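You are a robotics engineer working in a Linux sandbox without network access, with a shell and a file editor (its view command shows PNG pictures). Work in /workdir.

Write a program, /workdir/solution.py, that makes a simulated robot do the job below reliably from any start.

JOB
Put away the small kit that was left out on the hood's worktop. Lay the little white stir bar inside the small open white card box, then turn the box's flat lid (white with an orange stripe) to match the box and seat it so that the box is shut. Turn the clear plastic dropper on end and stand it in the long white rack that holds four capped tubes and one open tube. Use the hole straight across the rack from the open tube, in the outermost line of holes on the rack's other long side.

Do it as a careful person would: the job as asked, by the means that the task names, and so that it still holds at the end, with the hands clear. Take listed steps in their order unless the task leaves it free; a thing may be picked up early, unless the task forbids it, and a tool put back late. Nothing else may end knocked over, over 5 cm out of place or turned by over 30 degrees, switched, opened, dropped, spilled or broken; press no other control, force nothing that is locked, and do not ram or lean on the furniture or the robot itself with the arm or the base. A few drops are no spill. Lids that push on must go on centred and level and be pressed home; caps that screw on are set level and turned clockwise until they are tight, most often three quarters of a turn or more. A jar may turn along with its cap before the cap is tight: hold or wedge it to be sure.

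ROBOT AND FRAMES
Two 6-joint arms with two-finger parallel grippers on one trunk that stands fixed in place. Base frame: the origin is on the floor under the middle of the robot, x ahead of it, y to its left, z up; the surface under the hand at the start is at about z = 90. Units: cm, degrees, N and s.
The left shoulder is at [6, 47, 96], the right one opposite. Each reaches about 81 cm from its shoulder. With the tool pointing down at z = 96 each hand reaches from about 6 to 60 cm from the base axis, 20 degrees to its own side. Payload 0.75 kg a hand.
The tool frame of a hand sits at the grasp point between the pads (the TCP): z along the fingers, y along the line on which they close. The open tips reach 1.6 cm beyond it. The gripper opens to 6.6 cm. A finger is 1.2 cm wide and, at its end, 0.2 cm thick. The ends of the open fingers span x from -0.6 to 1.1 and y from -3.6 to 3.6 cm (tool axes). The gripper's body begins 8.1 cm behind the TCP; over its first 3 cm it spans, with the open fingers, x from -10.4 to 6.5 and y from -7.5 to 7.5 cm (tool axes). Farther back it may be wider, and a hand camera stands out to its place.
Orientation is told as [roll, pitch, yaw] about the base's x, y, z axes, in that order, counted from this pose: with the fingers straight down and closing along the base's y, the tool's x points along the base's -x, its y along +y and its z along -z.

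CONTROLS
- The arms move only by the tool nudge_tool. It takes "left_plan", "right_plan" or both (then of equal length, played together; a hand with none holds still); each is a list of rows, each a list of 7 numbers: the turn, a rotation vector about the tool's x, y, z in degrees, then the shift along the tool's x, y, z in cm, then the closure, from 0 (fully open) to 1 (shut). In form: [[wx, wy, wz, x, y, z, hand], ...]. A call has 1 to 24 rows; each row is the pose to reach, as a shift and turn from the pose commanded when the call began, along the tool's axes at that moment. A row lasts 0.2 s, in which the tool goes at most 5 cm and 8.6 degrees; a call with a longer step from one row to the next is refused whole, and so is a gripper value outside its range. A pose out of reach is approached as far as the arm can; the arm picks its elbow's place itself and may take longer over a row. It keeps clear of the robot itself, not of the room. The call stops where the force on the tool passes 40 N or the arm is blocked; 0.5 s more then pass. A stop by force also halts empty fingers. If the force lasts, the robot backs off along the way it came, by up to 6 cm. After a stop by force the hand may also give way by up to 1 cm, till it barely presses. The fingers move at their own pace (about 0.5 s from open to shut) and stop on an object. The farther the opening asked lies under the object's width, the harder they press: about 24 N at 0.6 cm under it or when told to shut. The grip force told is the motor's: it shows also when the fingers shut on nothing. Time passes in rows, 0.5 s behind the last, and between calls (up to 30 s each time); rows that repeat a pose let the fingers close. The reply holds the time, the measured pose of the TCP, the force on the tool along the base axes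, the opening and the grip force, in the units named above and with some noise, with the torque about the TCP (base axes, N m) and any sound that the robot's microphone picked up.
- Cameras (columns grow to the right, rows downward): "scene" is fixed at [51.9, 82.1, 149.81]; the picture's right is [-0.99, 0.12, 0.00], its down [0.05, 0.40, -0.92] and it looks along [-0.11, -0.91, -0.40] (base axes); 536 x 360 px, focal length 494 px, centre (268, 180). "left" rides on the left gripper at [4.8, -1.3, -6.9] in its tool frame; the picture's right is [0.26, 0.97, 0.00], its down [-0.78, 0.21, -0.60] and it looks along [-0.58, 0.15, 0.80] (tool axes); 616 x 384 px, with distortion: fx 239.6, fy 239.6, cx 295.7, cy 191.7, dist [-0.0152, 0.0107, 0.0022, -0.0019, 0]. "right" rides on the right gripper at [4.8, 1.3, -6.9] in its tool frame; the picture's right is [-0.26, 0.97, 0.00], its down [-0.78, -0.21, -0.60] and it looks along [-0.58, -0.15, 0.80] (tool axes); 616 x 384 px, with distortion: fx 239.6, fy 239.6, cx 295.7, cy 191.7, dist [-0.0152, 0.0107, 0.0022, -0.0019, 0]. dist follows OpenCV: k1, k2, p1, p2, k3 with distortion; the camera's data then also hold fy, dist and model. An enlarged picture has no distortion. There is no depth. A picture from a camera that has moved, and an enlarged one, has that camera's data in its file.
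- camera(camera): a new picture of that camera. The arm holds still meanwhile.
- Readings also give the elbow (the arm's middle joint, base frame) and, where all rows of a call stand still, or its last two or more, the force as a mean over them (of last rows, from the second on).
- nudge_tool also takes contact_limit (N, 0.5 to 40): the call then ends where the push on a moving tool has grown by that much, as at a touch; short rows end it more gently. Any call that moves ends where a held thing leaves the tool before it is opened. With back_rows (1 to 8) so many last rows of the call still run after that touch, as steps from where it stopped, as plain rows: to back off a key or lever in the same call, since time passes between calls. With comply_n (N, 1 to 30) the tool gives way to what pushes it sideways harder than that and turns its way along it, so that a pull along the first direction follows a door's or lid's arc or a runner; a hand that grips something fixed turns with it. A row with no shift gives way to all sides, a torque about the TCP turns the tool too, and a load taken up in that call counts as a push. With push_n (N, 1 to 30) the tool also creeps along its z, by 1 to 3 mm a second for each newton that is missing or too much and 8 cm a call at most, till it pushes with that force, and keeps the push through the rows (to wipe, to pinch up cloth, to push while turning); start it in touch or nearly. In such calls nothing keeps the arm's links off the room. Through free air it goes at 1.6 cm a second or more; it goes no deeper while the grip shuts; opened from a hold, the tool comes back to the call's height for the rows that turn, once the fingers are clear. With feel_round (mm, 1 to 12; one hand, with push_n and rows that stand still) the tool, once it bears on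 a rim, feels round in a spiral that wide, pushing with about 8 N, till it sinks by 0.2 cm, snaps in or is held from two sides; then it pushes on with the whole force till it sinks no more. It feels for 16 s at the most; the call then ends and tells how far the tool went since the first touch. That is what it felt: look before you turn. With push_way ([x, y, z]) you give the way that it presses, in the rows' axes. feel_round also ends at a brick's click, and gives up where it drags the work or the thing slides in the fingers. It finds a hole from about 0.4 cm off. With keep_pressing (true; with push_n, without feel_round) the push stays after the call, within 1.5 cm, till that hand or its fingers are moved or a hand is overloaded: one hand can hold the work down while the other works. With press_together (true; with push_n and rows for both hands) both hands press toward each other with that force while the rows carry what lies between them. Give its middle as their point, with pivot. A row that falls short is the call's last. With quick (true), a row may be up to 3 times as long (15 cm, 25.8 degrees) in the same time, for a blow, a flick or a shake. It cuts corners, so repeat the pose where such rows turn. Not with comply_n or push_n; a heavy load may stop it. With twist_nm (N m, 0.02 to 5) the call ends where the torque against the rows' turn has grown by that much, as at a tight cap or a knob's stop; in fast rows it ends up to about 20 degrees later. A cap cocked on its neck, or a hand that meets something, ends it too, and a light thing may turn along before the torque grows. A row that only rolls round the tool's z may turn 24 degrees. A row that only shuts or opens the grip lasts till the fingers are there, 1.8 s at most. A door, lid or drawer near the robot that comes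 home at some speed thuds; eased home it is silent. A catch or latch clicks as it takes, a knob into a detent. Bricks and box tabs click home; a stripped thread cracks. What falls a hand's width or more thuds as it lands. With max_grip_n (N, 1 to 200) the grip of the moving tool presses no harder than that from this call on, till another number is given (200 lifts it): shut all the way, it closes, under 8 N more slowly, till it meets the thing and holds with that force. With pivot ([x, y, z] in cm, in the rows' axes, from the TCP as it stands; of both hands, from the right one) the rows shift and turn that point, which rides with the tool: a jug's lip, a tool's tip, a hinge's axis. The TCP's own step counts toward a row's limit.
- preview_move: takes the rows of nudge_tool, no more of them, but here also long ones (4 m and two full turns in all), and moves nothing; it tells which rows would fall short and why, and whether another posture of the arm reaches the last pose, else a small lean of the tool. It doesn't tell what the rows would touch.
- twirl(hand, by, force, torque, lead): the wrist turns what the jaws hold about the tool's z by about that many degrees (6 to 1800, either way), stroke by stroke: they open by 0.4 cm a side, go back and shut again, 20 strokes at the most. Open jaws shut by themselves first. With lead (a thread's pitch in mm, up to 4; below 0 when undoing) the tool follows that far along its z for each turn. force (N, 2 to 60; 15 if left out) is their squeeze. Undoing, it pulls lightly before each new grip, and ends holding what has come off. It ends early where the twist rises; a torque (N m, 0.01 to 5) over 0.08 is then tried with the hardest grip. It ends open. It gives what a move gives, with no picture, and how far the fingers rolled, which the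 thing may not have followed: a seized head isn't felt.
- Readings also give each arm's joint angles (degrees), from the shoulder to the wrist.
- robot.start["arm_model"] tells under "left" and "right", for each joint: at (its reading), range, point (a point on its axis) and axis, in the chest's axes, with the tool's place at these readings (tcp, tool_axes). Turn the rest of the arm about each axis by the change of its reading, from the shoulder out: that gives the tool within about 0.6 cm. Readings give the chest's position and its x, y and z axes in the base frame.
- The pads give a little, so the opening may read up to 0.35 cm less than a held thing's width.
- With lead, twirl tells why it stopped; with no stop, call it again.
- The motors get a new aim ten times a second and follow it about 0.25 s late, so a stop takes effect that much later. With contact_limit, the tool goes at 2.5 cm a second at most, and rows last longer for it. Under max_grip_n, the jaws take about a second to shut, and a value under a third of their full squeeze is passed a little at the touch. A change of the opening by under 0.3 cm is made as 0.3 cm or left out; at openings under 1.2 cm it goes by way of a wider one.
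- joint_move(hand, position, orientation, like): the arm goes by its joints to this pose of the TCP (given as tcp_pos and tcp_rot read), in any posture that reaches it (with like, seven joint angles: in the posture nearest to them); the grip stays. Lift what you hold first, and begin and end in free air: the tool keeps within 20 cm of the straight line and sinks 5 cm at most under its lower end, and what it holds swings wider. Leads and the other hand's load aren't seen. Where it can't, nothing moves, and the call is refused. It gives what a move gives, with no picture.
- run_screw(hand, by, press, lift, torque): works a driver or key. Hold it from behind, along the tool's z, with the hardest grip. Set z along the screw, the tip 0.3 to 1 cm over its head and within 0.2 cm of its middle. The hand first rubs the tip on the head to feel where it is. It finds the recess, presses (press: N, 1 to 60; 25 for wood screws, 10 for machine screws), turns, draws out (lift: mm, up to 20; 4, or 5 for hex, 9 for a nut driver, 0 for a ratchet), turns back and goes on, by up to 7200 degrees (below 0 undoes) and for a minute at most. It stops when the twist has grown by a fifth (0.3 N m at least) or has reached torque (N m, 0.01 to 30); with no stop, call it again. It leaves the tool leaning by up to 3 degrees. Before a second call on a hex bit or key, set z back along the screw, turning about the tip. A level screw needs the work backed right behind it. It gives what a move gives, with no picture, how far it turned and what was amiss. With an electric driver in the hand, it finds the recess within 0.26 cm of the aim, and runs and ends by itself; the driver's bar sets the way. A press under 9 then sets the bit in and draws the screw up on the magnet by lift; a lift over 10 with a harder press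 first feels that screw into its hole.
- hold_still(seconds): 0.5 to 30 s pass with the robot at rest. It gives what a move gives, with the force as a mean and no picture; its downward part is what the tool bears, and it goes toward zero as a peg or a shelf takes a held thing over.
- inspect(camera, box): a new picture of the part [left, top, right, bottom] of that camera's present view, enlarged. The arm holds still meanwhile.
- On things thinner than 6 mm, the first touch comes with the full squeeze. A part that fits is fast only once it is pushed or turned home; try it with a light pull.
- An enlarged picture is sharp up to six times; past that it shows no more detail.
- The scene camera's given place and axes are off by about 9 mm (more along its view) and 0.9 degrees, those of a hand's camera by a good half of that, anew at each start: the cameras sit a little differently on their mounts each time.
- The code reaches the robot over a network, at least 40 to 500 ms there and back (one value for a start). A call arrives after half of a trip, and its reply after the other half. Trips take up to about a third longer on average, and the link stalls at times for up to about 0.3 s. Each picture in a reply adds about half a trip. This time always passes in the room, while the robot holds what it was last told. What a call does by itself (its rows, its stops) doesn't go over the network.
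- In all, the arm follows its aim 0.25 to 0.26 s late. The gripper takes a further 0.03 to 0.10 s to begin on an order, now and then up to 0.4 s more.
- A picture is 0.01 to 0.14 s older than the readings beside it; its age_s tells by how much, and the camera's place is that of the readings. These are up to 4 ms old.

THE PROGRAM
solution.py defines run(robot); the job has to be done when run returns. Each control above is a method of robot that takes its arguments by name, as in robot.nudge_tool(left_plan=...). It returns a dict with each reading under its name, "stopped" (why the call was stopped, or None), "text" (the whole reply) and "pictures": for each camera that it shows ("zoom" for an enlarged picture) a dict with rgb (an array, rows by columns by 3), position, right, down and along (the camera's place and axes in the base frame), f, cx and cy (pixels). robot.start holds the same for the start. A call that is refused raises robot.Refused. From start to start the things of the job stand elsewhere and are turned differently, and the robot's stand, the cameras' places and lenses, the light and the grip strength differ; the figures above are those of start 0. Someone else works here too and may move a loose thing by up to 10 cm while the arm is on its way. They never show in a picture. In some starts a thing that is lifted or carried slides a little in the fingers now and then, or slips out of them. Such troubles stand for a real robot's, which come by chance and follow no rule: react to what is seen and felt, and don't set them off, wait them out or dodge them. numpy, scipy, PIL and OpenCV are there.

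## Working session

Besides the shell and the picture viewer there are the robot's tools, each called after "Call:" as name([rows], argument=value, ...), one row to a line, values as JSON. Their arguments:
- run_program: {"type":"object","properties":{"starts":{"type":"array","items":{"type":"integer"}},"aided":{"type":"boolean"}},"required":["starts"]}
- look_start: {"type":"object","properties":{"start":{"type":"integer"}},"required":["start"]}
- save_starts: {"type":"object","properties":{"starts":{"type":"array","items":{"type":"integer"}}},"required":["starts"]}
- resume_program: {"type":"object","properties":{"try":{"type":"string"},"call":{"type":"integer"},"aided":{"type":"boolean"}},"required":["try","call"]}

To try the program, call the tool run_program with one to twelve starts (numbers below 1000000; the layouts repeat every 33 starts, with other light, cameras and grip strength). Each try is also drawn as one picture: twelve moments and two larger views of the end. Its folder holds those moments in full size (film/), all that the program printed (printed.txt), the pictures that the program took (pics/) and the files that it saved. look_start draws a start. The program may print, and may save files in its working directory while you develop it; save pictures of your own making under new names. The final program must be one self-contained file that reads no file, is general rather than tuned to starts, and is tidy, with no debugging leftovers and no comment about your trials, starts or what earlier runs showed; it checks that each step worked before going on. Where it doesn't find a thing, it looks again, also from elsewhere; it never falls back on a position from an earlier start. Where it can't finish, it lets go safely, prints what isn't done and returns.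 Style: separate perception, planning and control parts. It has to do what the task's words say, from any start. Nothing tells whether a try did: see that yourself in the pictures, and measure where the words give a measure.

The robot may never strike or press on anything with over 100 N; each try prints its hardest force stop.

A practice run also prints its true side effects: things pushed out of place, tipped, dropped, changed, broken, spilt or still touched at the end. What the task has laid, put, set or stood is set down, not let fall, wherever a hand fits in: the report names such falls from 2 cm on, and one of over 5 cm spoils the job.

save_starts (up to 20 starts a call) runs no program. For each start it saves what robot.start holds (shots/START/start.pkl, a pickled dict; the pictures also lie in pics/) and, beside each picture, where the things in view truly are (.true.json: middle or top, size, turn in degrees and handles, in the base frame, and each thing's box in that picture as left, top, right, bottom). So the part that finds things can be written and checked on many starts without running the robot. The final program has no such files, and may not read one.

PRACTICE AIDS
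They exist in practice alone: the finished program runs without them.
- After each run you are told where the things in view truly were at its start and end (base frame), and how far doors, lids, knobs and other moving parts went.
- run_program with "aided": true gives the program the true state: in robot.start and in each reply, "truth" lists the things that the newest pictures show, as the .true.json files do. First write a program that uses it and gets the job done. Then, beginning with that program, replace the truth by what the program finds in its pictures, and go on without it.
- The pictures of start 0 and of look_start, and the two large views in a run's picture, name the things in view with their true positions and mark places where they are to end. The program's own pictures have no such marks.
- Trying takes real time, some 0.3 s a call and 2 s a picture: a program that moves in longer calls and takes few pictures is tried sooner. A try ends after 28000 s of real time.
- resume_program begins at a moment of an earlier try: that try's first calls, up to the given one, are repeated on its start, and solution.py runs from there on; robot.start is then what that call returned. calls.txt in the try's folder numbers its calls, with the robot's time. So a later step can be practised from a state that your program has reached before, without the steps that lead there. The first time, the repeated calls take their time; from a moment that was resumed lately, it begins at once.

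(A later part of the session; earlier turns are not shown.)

View /tmp/sheet.png

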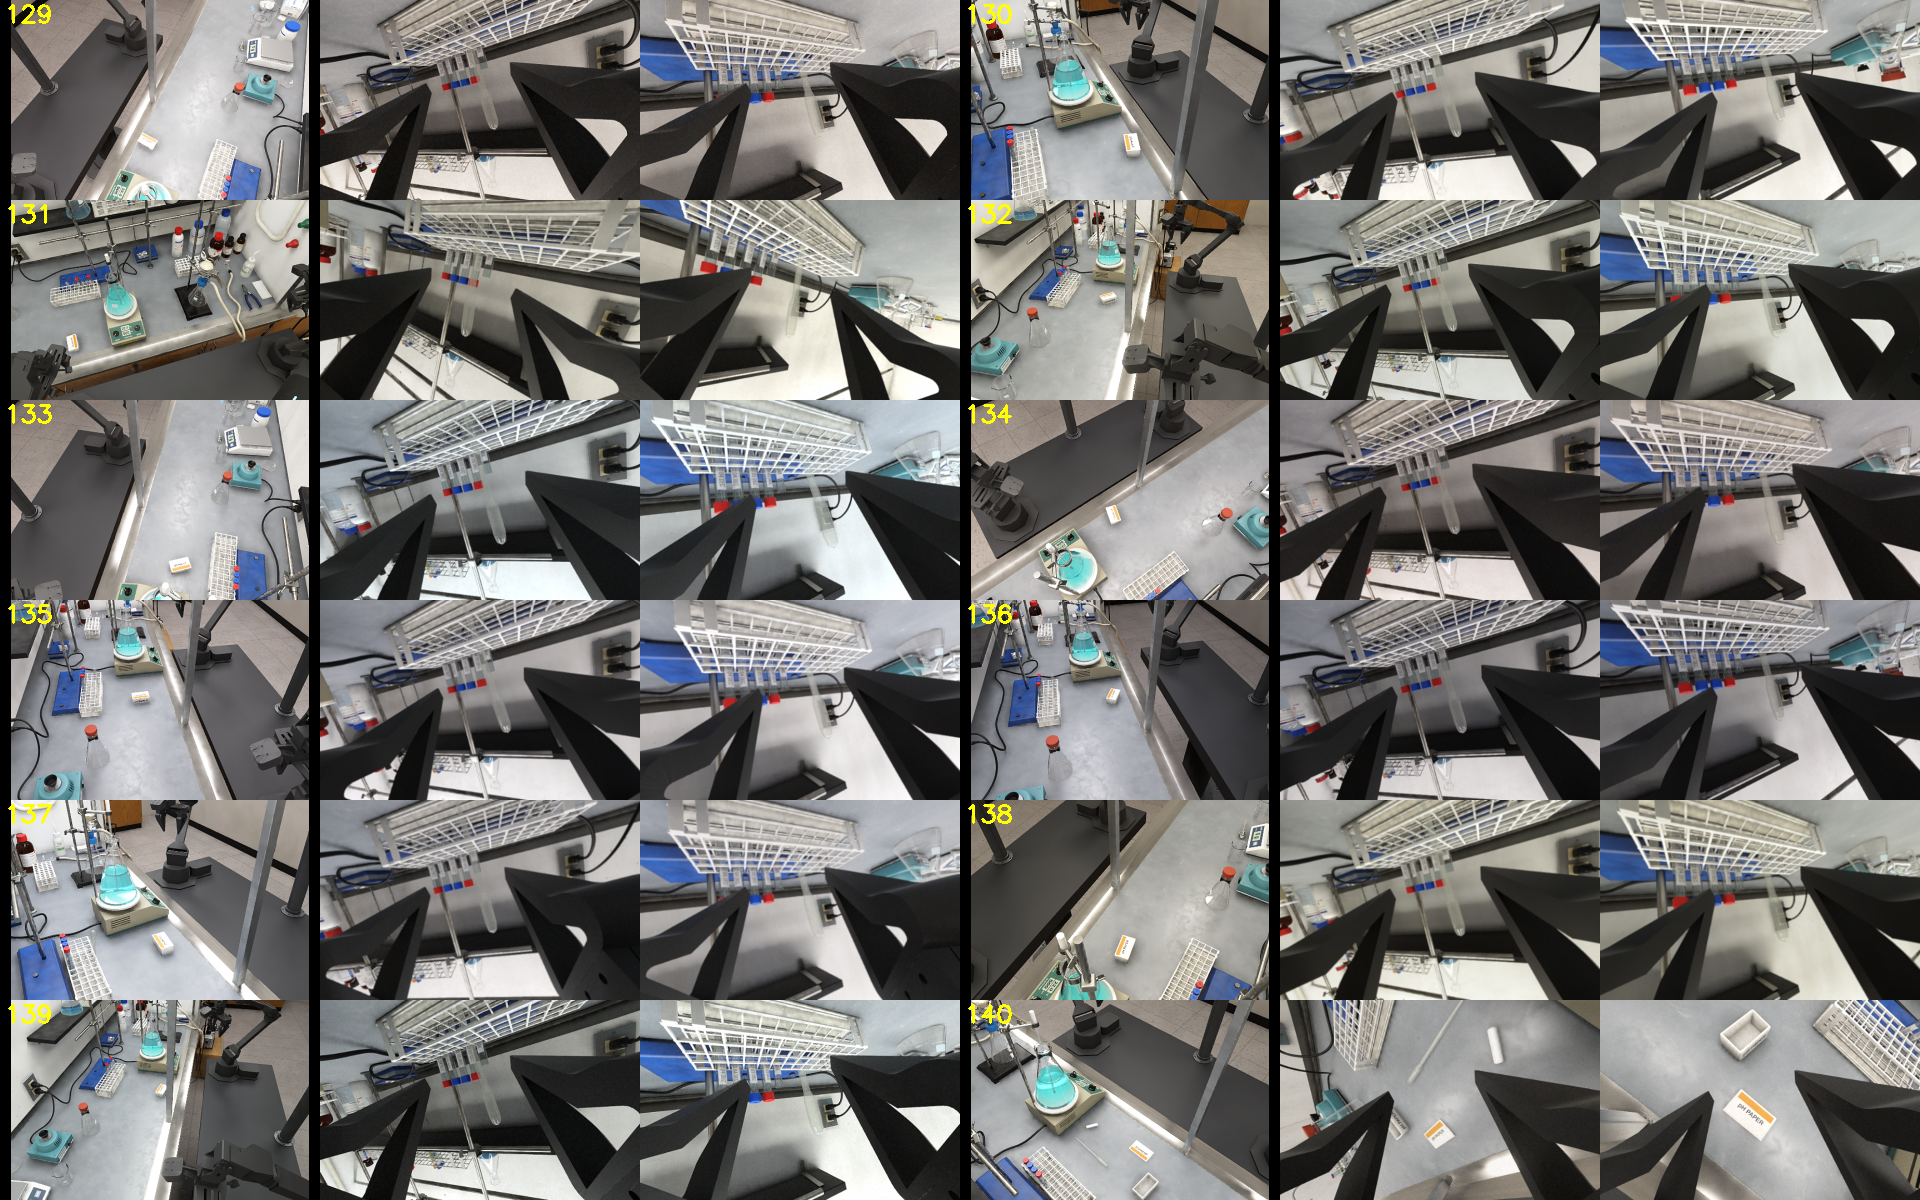

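View /workdir/runs/057_start140/film.png

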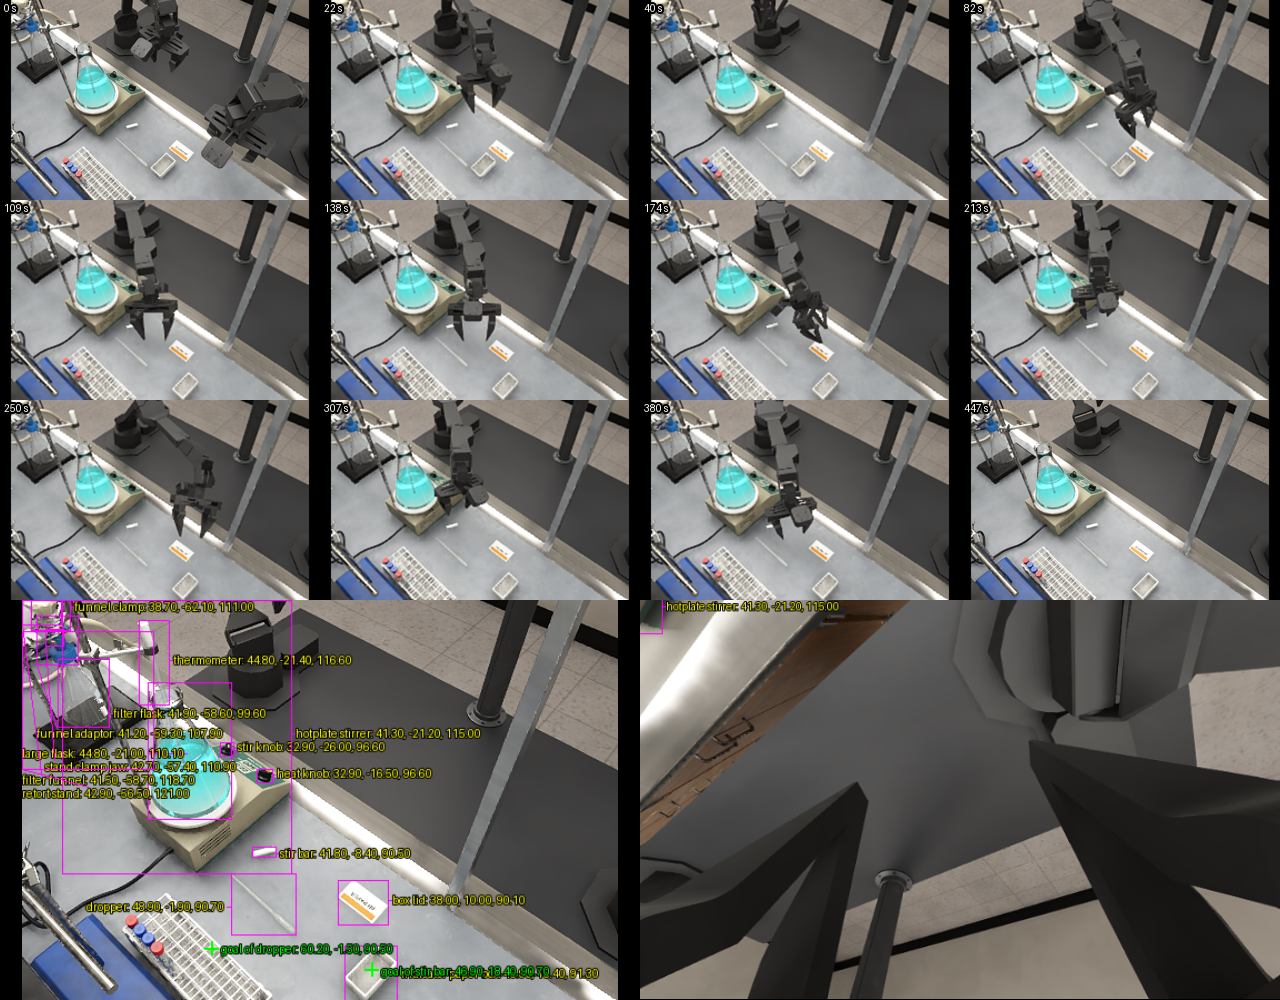

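```bash
cd /workdir; cat src/p5_planning.py
```

```text
# ----------------------------------------------------------------------------------------------
# Planning: free space, ways through it, and the choice of looks, grips and places
# ----------------------------------------------------------------------------------------------

SWING = np.array([0.9, 0.9, 0.6, 0.25, 0.35, 0.15])     # cm of travel to a degree of each joint
FOLDED, HALF_FOLDED = (-45, 115, 0, 110), (-22, 102, 0, 100)
APPROACH = 3.5

# Balls (x, y, z, radius) round the gripper's rail, its two cameras and the wrist.
PALM = np.array([(0, y, -10.0, 2.3) for y in (-5.6, -2.8, 0, 2.8, 5.6)]
                + [(-8.1, 0, -10.4, 3.0), (-4.5, 0, -11.5, 2.2), (5.2, 1.4, -8, 1.6),
                   (5.2, -1.4, -8, 1.6), (3.2, 0, -9.8, 2.0)]
                + [(0, 0, z, 3.5) for z in (-13.5, -17, -20)])


def finger(opening, side, z=(1.6, 1.1, 0.6, 0.1, -0.4, -1.0, -1.8, -2.7, -3.7, -5.0, -6.5)):
    """Points on the four long edges of one finger."""
    z = np.asarray(z)
    back, front, thick = (np.interp(z, [-6.5, -3.7, -1.0, 1.6], values) for values in
                          ([-2.4, -2.1, -1.1, -0.2], [2.4, 1.9, 1.35, 0.8], [3.3, 2.5, 1.35, 0.2]))
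    return np.concatenate([np.c_[x, side * (opening / 2 + y), z]
                           for x in (back, front) for y in (0 * z, thick)])


class Space:
    """Where one arm may be in the hood, given the solids, the gripper's opening and a load's points.

    The `floor` is the height over the worktop that the fingers and the load have to keep.
    """
    GAP = 1.3
    TOUCHING, OVER_LOOSE_THINGS = -1.0, 2.0

    def __init__(self, kinematics, hood, solids, floor, opening, load=np.zeros((0, 3))):
        self.kinematics, self.hood, self.solids, self.floor = kinematics, hood, solids, floor
        self.outlines = [finger(opening, -1), finger(opening, 1), load]
        points = np.concatenate(self.outlines)
        self.balls = np.r_[PALM, np.c_[points, np.zeros(len(points))]]

    def gaps(self, q):
        """For each posture, the arm's gap to the floor and its gap to the nearest solid."""
        elbow, fore, tool = self.kinematics.chain(q)
        links = [(fore[:, :3, 3], elbow, 3.3), (elbow, self.kinematics.shoulder + 0 * elbow, 3.8)]
        points = np.concatenate([apply(tool, self.balls[:, :3])] + [
            np.linspace(start, end, 9, endpoint=False, axis=1) for start, end, _ in links], 1)
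        radii = np.r_[self.balls[:, 3], np.repeat([radius for *_, radius in links], 9)]
        floor = TABLE + np.where(radii > 0, radii + max(self.floor, 0.6), self.floor)
        return np.c_[(points[..., 2] - floor).min(1),
                     np.min([(solid.distance(points) - radii).min(1) for solid in self.solids], axis=0)]

    def clearance(self, q):
        return self.gaps(q).min(1)

    def exposure(self, tools):
        """How bad a fall of the load would be: worse from higher up, onto other things and onto the sill."""
        if not len(self.outlines[2]):
            return np.zeros(tools.shape[:-2])
        points = apply(tools, self.outlines[2][::3])
        below = points * [1, 1, 0] + (TABLE + 0.1) * UP
        over = np.min([solid.distance(below) for solid in self.solids], axis=0) < 0.5
        beyond = np.maximum(1.0 - self.hood.inside(points), 0)
        return 0.3 * (points[..., 2].min(-1) - TABLE) + (3 * over + beyond).mean(-1)

    def strain(self, q):
        """How near postures are to a limit or a singularity; infinite if too near."""
        bend = q[..., 2] - self.kinematics.crank
        room = np.stack([(bend - 20) / 18, (q[..., 4] - 15) / 15, (121 - q[..., 4]) / 10,
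                         (155 - abs(q[..., 3])) / 45, (166 - abs(q[..., 5])) / 20,
                         (66 - q[..., 1]) / 8, (150 - q[..., 2]) / 15], -1)
        cost = (np.maximum(1 - room, 0) ** 2) @ [3.0, 1.5, 1.0, 1.0, 1.0, 1.0, 1.0]
        return np.where((room > 0).all(-1), cost, np.inf)

    def rank(self, tools, backs, costs, near, count=1):
        """The cheapest tool poses that can be reached in a line from `backs` behind them."""
        backs = np.broadcast_to(backs, (len(tools), 3))
        q = self.kinematics.solve(shifted(tools[:, None], [[0], [0.2], [0.5], [1]] * backs[:, None]))
        costs = (costs + self.strain(q).max(1) + 0.003 * (abs(q[:, -1] - near) @ SWING)
                 + np.where(abs(np.diff(q, axis=1)).max((1, 2)) < 30, 0, np.inf))
        order = [i for i in np.argsort(costs) if np.isfinite(costs[i])]
        found = []
        for first in range(0, len(order), 100):
            batch = order[first:first + 100]
            if len(found) >= count and costs[batch[0]] > found[count - 1][0]:
                break
            gap = self.clearance(q[batch].reshape(-1, 6)).reshape(len(batch), -1).min(1)
            found += [(costs[i] + 4 * max(0.5 - g, 0) ** 2, i) for i, g in zip(batch, gap) if g > 0]
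            found.sort()
        return found[:count]

    def route(self, start, goal):
        """Postures from start to goal with free straight moves between them, or None."""
        ends = np.array([start, goal])
        tools = self.kinematics.forward(ends)
        raised = self.kinematics.solve(np.concatenate(
            [shifted(tools, d * way) for d in (2, 4, 8, 13) for way in (UP, -tools[:, :3, 2])]))
        aside = self.kinematics.solve(np.concatenate(
            [shifted(tools, d * way) for d in (8, 13) for way in turn(2, np.arange(0, 360, 20))[:, :, 0]]))
        folded = np.array([[waist, *fold, roll] for waist in np.linspace(start[0], goal[0], 3)
                           for fold in (FOLDED, HALF_FOLDED) for roll in ends[:, 5]])
        rng = np.random.default_rng(0)
        mixed = start + rng.uniform(-0.1, 1.1, (900, 6)) * (goal - start)
        mixed += rng.uniform(0.1, 1, (900, 1)) * rng.normal([0, -18, 18, 0, 0, 0],
                                                            [12, 14, 18, 20, 18, 30], (900, 6))
        for extra in (raised, np.r_[raised, folded, mixed[:60]], np.r_[raised, folded, aside, mixed[60:300]],
                      np.r_[raised, folded, aside, mixed[300:]]):
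            extra = extra[np.isfinite(self.strain(extra))]
            way = self.connect(np.r_[ends, extra[self.clearance(extra) > self.GAP]])
            if way is not None:
                return way
        return None

    def low_route(self, start, goal, count=400):
        """A way of two straight legs on which the load is least exposed, or None."""
        ends, rng = np.array([start, goal]), np.random.default_rng(0)
        first, last = self.kinematics.forward(ends)
        part = rng.uniform(0.0, 0.9, (count, 1))
        rotation = self.kinematics.forward(start + part * (goal - start))[:, :3, :3]
        upward = unit(np.einsum("nij,nj->ni", rotation, (1 - part) * first[2, :3] + part * last[2, :3]))
        righting = unit(np.cross(upward, UP)) * np.degrees(np.arccos(np.clip(upward[:, 2:], -1, 1)))
        vias = pose(from_rotvec(righting) @ rotation, (1 - part) * first[:3, 3] + part * last[:3, 3]
                    + rng.uniform(0, 1, (count, 1)) * rng.normal([0, 0, 1.5], [7, 7, 2], (count, 3)))
        along = np.linspace(0, 1, 9)[1:, None, None]
        tools = np.concatenate([displaced(first, along * difference(vias, first)),
                                displaced(vias, along * difference(last, vias))])
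        q = np.concatenate([np.tile(start, (1, count, 1)), self.kinematics.solve(tools)])
        steps = abs(np.diff(q, axis=0))
        costs = ((steps @ SWING) * (1 + self.exposure(tools))).sum(0) + 40 * self.strain(q[1:]).max(0) ** 2
        costs = np.where((steps < 25).all((0, 2)), costs, np.inf)
        for i in np.argsort(costs)[:np.isfinite(costs).sum()]:
            if self.passable(np.linspace(q[:-1, i], q[1:, i], 3, axis=1).reshape(-1, 6), ends):
                return q[:, i]
        return None

    def passable(self, q, ends):
        """Whether these postures keep their distance, which may be less near the ends of their way."""
        places = self.kinematics.forward(ends)[:, :3, 3]
        away = np.linalg.norm(self.kinematics.forward(q)[:, None, :3, 3] - places, axis=2)
        needed = np.minimum(self.GAP, (self.gaps(ends) - 0.3 + [0.3, 0.15] * away[..., None]).min(1))
        return all((self.gaps(q[::step]) > needed[::step]).all() for step in (7, 1))

    def connect(self, nodes):
        """The shortest free way through the nodes from the first to the second, or None."""
        lengths = np.linalg.norm((nodes[:, None] - nodes) * SWING, axis=2)
        lengths = lengths * (1 + lengths / 150) + 6.0

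        def free(a, b):
            count = 2 + int(abs(nodes[a] - nodes[b]) @ SWING)
            return self.passable(np.linspace(nodes[a], nodes[b], count), nodes[:2])

        checked = set()
        for _ in range(500):
            distance, before = dijkstra(lengths, indices=0, return_predecessors=True)
            if not np.isfinite(distance[1]):
                break
            way = [1]
            while way[0] != 0:
                way.insert(0, before[way[0]])
            for a, b in zip(way, way[1:]):
                if (a, b) not in checked and not free(a, b):
                    lengths[a, b] = lengths[b, a] = np.inf
                    break
                checked.add((a, b))
            else:
                return nodes[way]
        return None


def best_look(space, lens, tools, costs, points, near):
    """The posture, among these tool poses, from which the hand camera best sees the points."""
    lens = lens.without(space.outlines)
    lens.free = cv2.erode(lens.free, np.ones((15, 15)), borderValue=0)
    hidden = 1 - lens.shows(apply(inverse(tools), points)).mean(1)
    eyes, centre = apply(tools, lens.eye[None])[:, 0], points.mean(0)
    sight = np.linspace(eyes, centre + 0 * eyes, 10, axis=1)[:, :-2]
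    blocked = np.min([s.distance(sight).min(1) + s.margin for s in space.solids], axis=0) < 0.5
    slant = np.degrees(np.arccos(unit(eyes - centre)[:, 2]))
    costs = costs + 10 * hidden + 5 * blocked + (slant / 35) ** 2 + (slant / 54) ** 8 + space.exposure(tools)
    found = space.rank(tools, -1.2 * UP, costs, near)
    if not found:
        raise Trouble("no place to look from can be reached")
    return space.kinematics.solve(tools[found[0][1]])


def plan_look(space, lens, points, near, distance, avoid=()):
    """A posture for a look at the points from about that distance, unlike those to avoid."""
    centre = points.mean(0)
    outward = heading(centre - space.kinematics.shoulder)
    swing, lean, spin, ahead, aside, scale = grid(
        [-30, 0, 30], [0, 12, 24, 36, 48], np.arange(-150, 151, 30), [-0.15, -0.35],
        [-0.6, -0.1, 0.4], [0.8, 1.0, 1.3]).T
    rotation = turn(2, outward + swing) @ turn(1, -lean) @ turn(2, spin) @ DOWN
    target = lens.eye + distance * scale[:, None] * unit(np.c_[ahead, aside, np.ones_like(ahead)])
    tools = pose(rotation, centre - (rotation @ target[..., None])[..., 0])
    wrists, costs = space.kinematics.solve(tools)[:, 3:], 3 * np.log(scale) ** 2
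    for other in avoid:
        costs = costs + 1.5 * np.exp(-(np.linalg.norm(wrists - other[3:], axis=1) / 40) ** 2)
    return best_look(space, lens, tools, costs, points, near)


def plan_hover(space, lens, points, goal, here):
    """A posture close to the tool pose `goal`, and turned like it, for a last look at the points."""
    ahead, aside, back, rise = grid([-9, -7, -5, -3, -1.5, 0, 1.5], [-8, -6, -4, -2, 0, 2, 4, 6, 8],
                                    [0, 3, 6, 9], [0.5, 2, 4, 7]).T
    shifts = np.c_[ahead, aside, -back] @ goal[:3, :3].T + rise[:, None] * UP
    tools = shifted(goal, shifts)
    costs = 0.3 * np.linalg.norm(shifts, axis=1)
    if len(space.outlines[2]):
        costs += 0.15 * np.linalg.norm((tools - here)[:, :3, 3], axis=1)
    return best_look(space, lens, tools, costs, points, space.kinematics.solve(goal))


def plan_profile(space, mouth, side, near):
    """A low posture to one side of a hole, from which the hand camera sees what stands in it."""
    swing, dip, back, rise = grid([6, 12, 18, 24, 30], [25, 35, 45], [7, 9, 12], [2, 4, 6]).T
    outward = heading(mouth - space.kinematics.shoulder)
    rotation = turn(2, outward / 2 + side * swing) @ turn(1, dip - 90) @ DOWN
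    tools = pose(rotation, mouth + rise[:, None] * UP - back[:, None] * rotation[:, :, 2])
    found = space.rank(tools, -1.2 * UP, 0.1 * (back + rise - swing) + 0.03 * dip, near)
    if not found:
        raise Trouble("no place to look at the rack from can be reached")
    return space.kinematics.solve(tools[found[0][1]])


def downward(tools):
    """The steepest way down that stays in the plane between the fingers."""
    across = tools[..., :3, 1]
    return unit(across * across[..., 2:] - UP)


class Grasp:
    """The ways to pinch a thing across the x of one of its seats, with the fingertips down at it.

    The tool leans along the seat (with its camera uppermost where positive) and rolls round it.
    """

    def __init__(self, widths, opening, force, seats, seat_costs, height, lean, roll, lift=3.6):
        self.widths, self.opening, self.force, self.lift = widths, opening, force, lift
        self.on_worktop = not seats[:, 2, 3].any()
        spin, lean, roll = grid([0, 180], np.arange(-lean, lean + 1, 6), np.arange(-roll, roll + 1, 6)).T
        grips = pose(turn(2, spin) @ turn(0, roll) @ turn(1, lean) @ DOWN, height * UP) @ pose(None, -TIPS)
        lowest = apply(grips, np.r_[finger(opening, -1), finger(opening, 1)])[..., 2].min(1)
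        way = downward(grips)
        self.grips = (seats[:, None] @ shifted(grips, way * lowest[:, None] / -way[:, 2:])).reshape(-1, 4, 4)
        self.costs = np.add.outer(seat_costs, (lean / 45) ** 2 + (roll / 12) ** 2).ravel()


def along(*places):
    return pose(None, np.outer(places, X))


WALLS = np.array([pose(turn(2, heading(half)), middle - BOX.WALL / 2 * out + 1.6 * UP)
                  for middle, half, out in sides(*BOX.size[:2])])
GRASPS = {
    BAR: Grasp((0.6, 1.15), 2.1, 14.0, along(0), [0], 0.5, 42, 30),
    LID: Grasp((3.8, 4.3), 5.4, 14.0, along(0, -0.8, 0.8, -1.6, 1.6), [0, 0.3, 0.3, 1.1, 1.1], 0.15, 48, 0),
    DROPPER: Grasp((0.25, 0.85), 1.7, 12.0, along(1.3, 0.2, -1.0, -2.2, 2.8, 4.2),
                   [0, 0.1, 0.3, 0.5, 0.5, 1], 0.5, 42, 30),
    BOX: Grasp((0.12, 0.55), 1.3, 6.0, WALLS, [0, 0, 0, 0], 0.0, 42, 6, lift=1.4),
}
PRESSES = Grasp((0, 0), 0.0, 0.0, pose(turn(2, np.arange(0, 180, 30))), np.zeros(6), 0.0, 48, 12)


class Place:
    """Where a thing is to be put: in or on its `host`, which it nears from `rise` cm above."""
    host, rise, steps, bears, release = None, 1.7, (0.6,), True, 1.0

    def tools(self, world, grips):
        """For each grip, tool poses that hold the thing in place, and their costs."""
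        raise NotImplementedError

    def landmarks(self, world):
        return apply(world.pose(BOX), grid([-4, 0, 4], [-2.5, 0, 2.5], [1.5, 2.7]))

    def resting(self, world, T):
        """Where a thing that is let go in pose T comes to lie."""
        return levelled(T)

    def retreat(self, tool):
        return -APPROACH * downward(tool)


class InBox(Place):
    """The bar, as low in the box as the fingers fit."""
    host, rise, steps, bears, release = BOX, 3.6, (2.2, 1.2, 0.0), False, 0.4

    def resting(self, world, T):
        return None

    def tools(self, world, grips):
        yaw, pitch, roll = grid([-20, 0, 20, 160, 180, 200], [-12, 0, 12], np.arange(-48, 49, 8)).T
        goals = pose(turn(2, yaw) @ turn(1, pitch) @ turn(0, roll)) @ inverse(BAR.axis)
        tools = goals @ grips[:, None]
        steps = np.arange(1.6, -2.0, -0.2)
        points = apply(tools, np.concatenate([finger(BAR.size[1] + 0.4, side, steps) for side in (-1, 1)]))
        outside = (abs(points[..., :2]) > np.array(BOX.size[:2]) / 2 - BOX.WALL - 0.15).any(-1)
        needed = (np.where(outside, BOX.size[2] + 0.1, BOX.WALL + 0.1) - points[..., 2]).max(-1)
        resting = BOX.WALL + BAR.size[2] / 2
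        height = np.maximum(needed, resting + 0.15 + 1.5 * abs(np.sin(np.radians(pitch))))
        costs = 2 * (height - resting) ** 2 + (wrap(yaw, 180) / 30) ** 2 + (pitch / 20) ** 2
        return (world.pose(BOX) @ shifted(tools, height[..., None] * UP),
                np.where(height - resting < 1.8, costs, np.inf))


class OnBox(Place):
    """The lid on the box: level, or at need leaning on one side of the rim."""
    host, rise, steps, release = BOX, 1.5, (0.5,), 1.2

    def resting(self, world, T):
        return levelled(T, BOX.size[2])

    def tools(self, world, grips):
        yaw, pitch, roll = grid([0, 180], [-6, 0, 6], np.arange(-18, 19, 3)).T
        pivot = np.c_[np.sign(pitch) * BOX.size[0] / 2, -np.sign(roll) * BOX.size[1] / 2, 0 * yaw]
        goals = (pose(turn(2, yaw), BOX.size[2] * UP) @ pose(turn(1, pitch) @ turn(0, roll), pivot)
                 @ pose(None, -pivot))
        tools = world.pose(BOX) @ goals @ grips[:, None]
        return tools, np.broadcast_to(0.6 * (abs(roll) + abs(pitch)), tools.shape[:2])


class InRack(Place):
    """The dropper, tip down, in the outermost hole across from the open tube.

    It is laid into one corner of the hole and inclined a little, the way that the fingers open,
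    so that it comes to rest without a jolt that would make its tip skid.
    """
    host, rise, steps, release = RACK, 6.7, (6.0, 4.2, 2.7, 0.7), 2.8
    CORNER, INCLINE = np.array([-0.33, -0.45, 0.0]), np.array([-3.4, -0.5, 0.0])

    def landmarks(self, world):
        return world.hole(RACK.size[2]) + grid([-4, 0, 4], [-1, 3], [0]) @ world.pose(RACK)[:3, :3].T

    def resting(self, world, T):
        return None

    def retreat(self, tool):
        return -5.0 * tool[:3, 2]

    def corner(self, world):
        return world.pose(RACK)[:3, :3] @ self.CORNER

    def tools(self, world, grips):
        upright = (pose(from_rotvec(np.cross(UP, world.pose(RACK)[:3, :3] @ self.INCLINE)), world.hole())
                   @ pose(turn(2, np.arange(0, 360, 6)) @ turn(1, 90), DROPPER.TIP * UP))
        tools = upright @ inverse(DROPPER.axis) @ grips[:, None]
        dip, camera_below = np.degrees(np.arcsin(-tools[..., 2, 2])), tools[..., 2, 0] < 0
        over = apply(tools, finger(0.0, 1))[..., 2].min(-1) - TABLE - RACK.size[2]
        costs = ((dip - 40) / 15) ** 2 + 2 * np.maximum(1.6 - over, 0) ** 2
        return tools, np.where(camera_below & (dip > 5), costs, np.inf)


class OnTable(Place):
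    """Any of these poses on the worktop; a round thing may be rolled about its axis."""

    def __init__(self, shape, spots, costs):
        rolls = np.arange(-24, 25, 12) if isinstance(shape, Rod) else np.zeros(1)
        axis = getattr(shape, "axis", np.eye(4))
        self.spots = (spots[:, None] @ axis @ pose(turn(0, rolls)) @ inverse(axis)).reshape(-1, 4, 4)
        self.costs = np.repeat(costs, len(rolls))

    def tools(self, world, grips):
        tools = self.spots @ grips[:, None]
        return tools, self.costs + (np.degrees(np.arcsin(tools[..., 2, 1])) / 12) ** 2


class Planner:
    """Chooses grips and places in the world as it is known."""

    def __init__(self, kinematics, world):
        self.kinematics, self.world = kinematics, world

    def space(self, opening, *but):
        return Space(self.kinematics, self.world.hood, self.world.solids(*but), Space.TOUCHING, opening)

    def placing(self, shape, place, grip, near, stay=None):
        """The cheapest tool pose that puts the thing in its place: (cost, pose), or (inf, None)."""
        (tools,), (costs,) = place.tools(self.world, grip[None])
        if stay is not None:
            costs = costs + 0.1 * np.linalg.norm(difference(tools, stay)[:, 3:], axis=1)
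        space = self.space(GRASPS[shape].widths[1] + 0.65, shape, None if place.host is RACK else place.host)
        found = space.rank(tools, place.rise * UP, costs, near)
        return (found[0][0], tools[found[0][1]]) if found else (np.inf, None)

    def transfers(self, shape, sources, source_costs, place, near, count=1):
        """The cheapest ways from one of these poses to the place: (cost, source, grip) each."""
        grasp = GRASPS[shape]
        space = self.space(grasp.opening, shape, BOX if self.world.aboard(shape) else None)
        at_least = np.concatenate([
            (costs + space.strain(self.kinematics.solve(tools))).min(1)
            for tools, costs in (place.tools(self.world, part) for part in np.array_split(grasp.grips, 20))])
        useful = np.argsort(grasp.costs + at_least)[:40 + 2000 // len(sources)]
        picks, at_least = (sources[:, None] @ grasp.grips[useful]).reshape(-1, 4, 4), at_least[useful]
        found = space.rank(picks, -APPROACH * downward(picks),
                           (source_costs[:, None] + grasp.costs[useful] + at_least).ravel(), near,
                           150 + 6 * count)
        ways, extra = {}, {}
        for cost, i in found:
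            source, k = divmod(i, len(useful))
            if len(ways) >= count and cost > sorted(ways.values())[count - 1][0]:
                break
            if k not in extra:
                extra[k] = self.placing(shape, place, grasp.grips[useful[k]], near)[0] - at_least[k]
            if cost + extra[k] < ways.get(source, (np.inf,))[0]:
                ways[source] = (cost + extra[k], source, useful[k])
        return sorted(ways.values())[:count]

    def transfer(self, shape, place, near):
        """The cost of taking a thing from where it is to the place, and the grip: or (inf, None)."""
        ways = self.transfers(shape, self.world.pose(shape)[None], np.zeros(1), place, near)
        return (ways[0][0], GRASPS[shape].grips[ways[0][2]]) if ways else (np.inf, None)

    def regrip(self, leaning, near):
        """The leaning dropper's pose, spun about its axis, and a grip that stands it upright; or None."""
        spun = leaning @ DROPPER.axis @ pose(turn(0, np.arange(0, 360, 15))) @ inverse(DROPPER.axis)
        ways = self.transfers(DROPPER, spun, np.zeros(len(spun)), InRack(), near)
        return (spun[ways[0][1]], GRASPS[DROPPER].grips[ways[0][2]] @ pose(None, 0.4 * UP)) if ways else None

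    def gaps(self, shape, poses):
        """How far the thing would be from the sill and from each solid, in each of these poses."""
        points = apply(poses, shape.cloud())
        measures = [self.world.hood.inside] + [solid.distance for solid in self.world.solids(shape)]
        return np.stack([measure(points).min(-1) for measure in measures], -1)

    def gap(self, shape, poses):
        return self.gaps(shape, poses).min(-1)

    def free_spots(self, shape):
        """Level poses on the worktop where the thing lies well clear of all else, and their costs."""
        (x0, y0), (x1, y1) = self.world.hood.area()
        spots = flat(*grid(np.arange(x0 + 3, x1, 3), np.arange(y0 + 3, y1 - 6, 3), np.arange(0, 360, 15)).T)
        gap = self.gap(shape, spots)
        return spots[gap > 1.5], 0.4 * np.maximum(4.5 - gap[gap > 1.5], 0)

    def stopover(self, shape, place, near):
        """Spots on the worktop from which a second grip takes the thing to its place, or None."""
        spots, costs = self.free_spots(shape)
        ways = self.transfers(shape, spots, costs, place, near, 120)
        if not ways:
            return None
        costs, sources, _ = zip(*ways)
        return OnTable(shape, spots[list(sources)], np.array(costs))

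    def lid_slides(self, lying):
        """Spots that the lid can be slid to, the cost of each, and the first straight leg toward it."""
        distance, bearing = grid([2.5, 4.0, 6.0, 9.0, 12.0, 15.0], np.arange(0, 360, 15)).T
        shifts = distance[:, None] * turn(2, heading(lying[:, 0]) + bearing)[:, :, 0]
        ways = shifted(levelled(lying), np.linspace(0, shifts, 9))
        gaps = self.gaps(LID, ways)
        room = gaps[-1].min(1)
        gaps[..., 0] += Hood.FLUSH
        free = (gaps > np.minimum(gaps[0] - 0.1, 0.3)).all(2)
        steps = np.linalg.norm(shifts[:, None] - shifts, axis=2)
        onward = dijkstra(steps * (steps < 4) * np.outer(free[-1], free[-1]))
        first = np.where(free.all(0), 0.2 * distance - 8 * unit(shifts) @ lying[:3, 2], np.inf)
        efforts = first[:, None] + np.where(onward > 0, 4 + 0.4 * onward, 0)
        costs = efforts.min(0) + 0.4 * np.maximum(4.5 - room, 0)
        usable = np.isfinite(costs) & (gaps[-1] > 1.0).all(1)
        return ways[-1, usable], costs[usable], shifts[efforts.argmin(0)[usable]]

    def lid_drag(self, near):
        """Tool poses between which shut fingertips draw the lid toward where it can be taken, or None."""
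        lying, space = self.world.pose(LID), self.space(0.0, LID)
        spots, costs, legs = self.lid_slides(lying)
        if not len(spots):
            return None
        low_part = np.r_[np.clip(-6 * lying[2, :2], -1, 1) * [1.2, 0.5], LID.size[2]]
        starts = shifted(PRESSES.grips, apply(lying, low_part))
        sinking = (apply(lying, low_part)[2] - TABLE - LID.size[2]) * UP
        for _, source, _ in self.transfers(LID, spots, costs, OnBox(), near, 20):
            ends = shifted(starts, legs[source] - sinking)
            q = self.kinematics.solve(np.array([(starts + ends) / 2, ends]))
            efforts = np.where(space.clearance(q.reshape(-1, 6)).reshape(2, -1) > 0, space.strain(q), np.inf)
            found = space.rank(starts, APPROACH * UP, PRESSES.costs + efforts.max(0), near)
            if found:
                return starts[found[0][1]], ends[found[0][1]]
        return None

    def box_shift(self, home, steps, near):
        """A small shift of the box that eases these (shape, place) steps enough, or None."""
        def cost(T, shape, place):
            trial = copy.copy(self.world)
            trial.stays = {**self.world.stays, BOX: Stay(BOX, T)}
            if shape is LID:
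                trial.stays.pop(BAR, None)
            return min(Planner(self.kinematics, trial).transfer(shape, place, near)[0], 40.0)

        now = self.world.pose(BOX)
        present = [cost(now, *step) for step in steps]
        if present[-1] < 3.5 and present[0] < 7:
            return None
        distance, bearing, yaw = grid([1.8, 3.6], np.arange(0, 360, 30), [-20, 0, 20]).T
        spots = pose(turn(2, yaw) @ home[:3, :3], home[:3, 3] + distance[:, None] * turn(2, bearing)[:, :, 0])
        costs = 0.3 * distance + 0.02 * abs(yaw) + np.where(self.gap(BOX, spots) > 0.4, 0, np.inf)
        for step, count in zip(steps[::-1], (len(spots), 10)):
            kept = [i for i in np.argsort(costs)[:count] if np.isfinite(costs[i])]
            spots, costs = spots[kept], costs[kept] + [cost(T, *step) for T in spots[kept]]
        place = OnTable(BOX, spots, costs) if len(spots) else None
        return place if place and self.transfer(BOX, place, near)[0] + 1.0 < sum(present) else None
```

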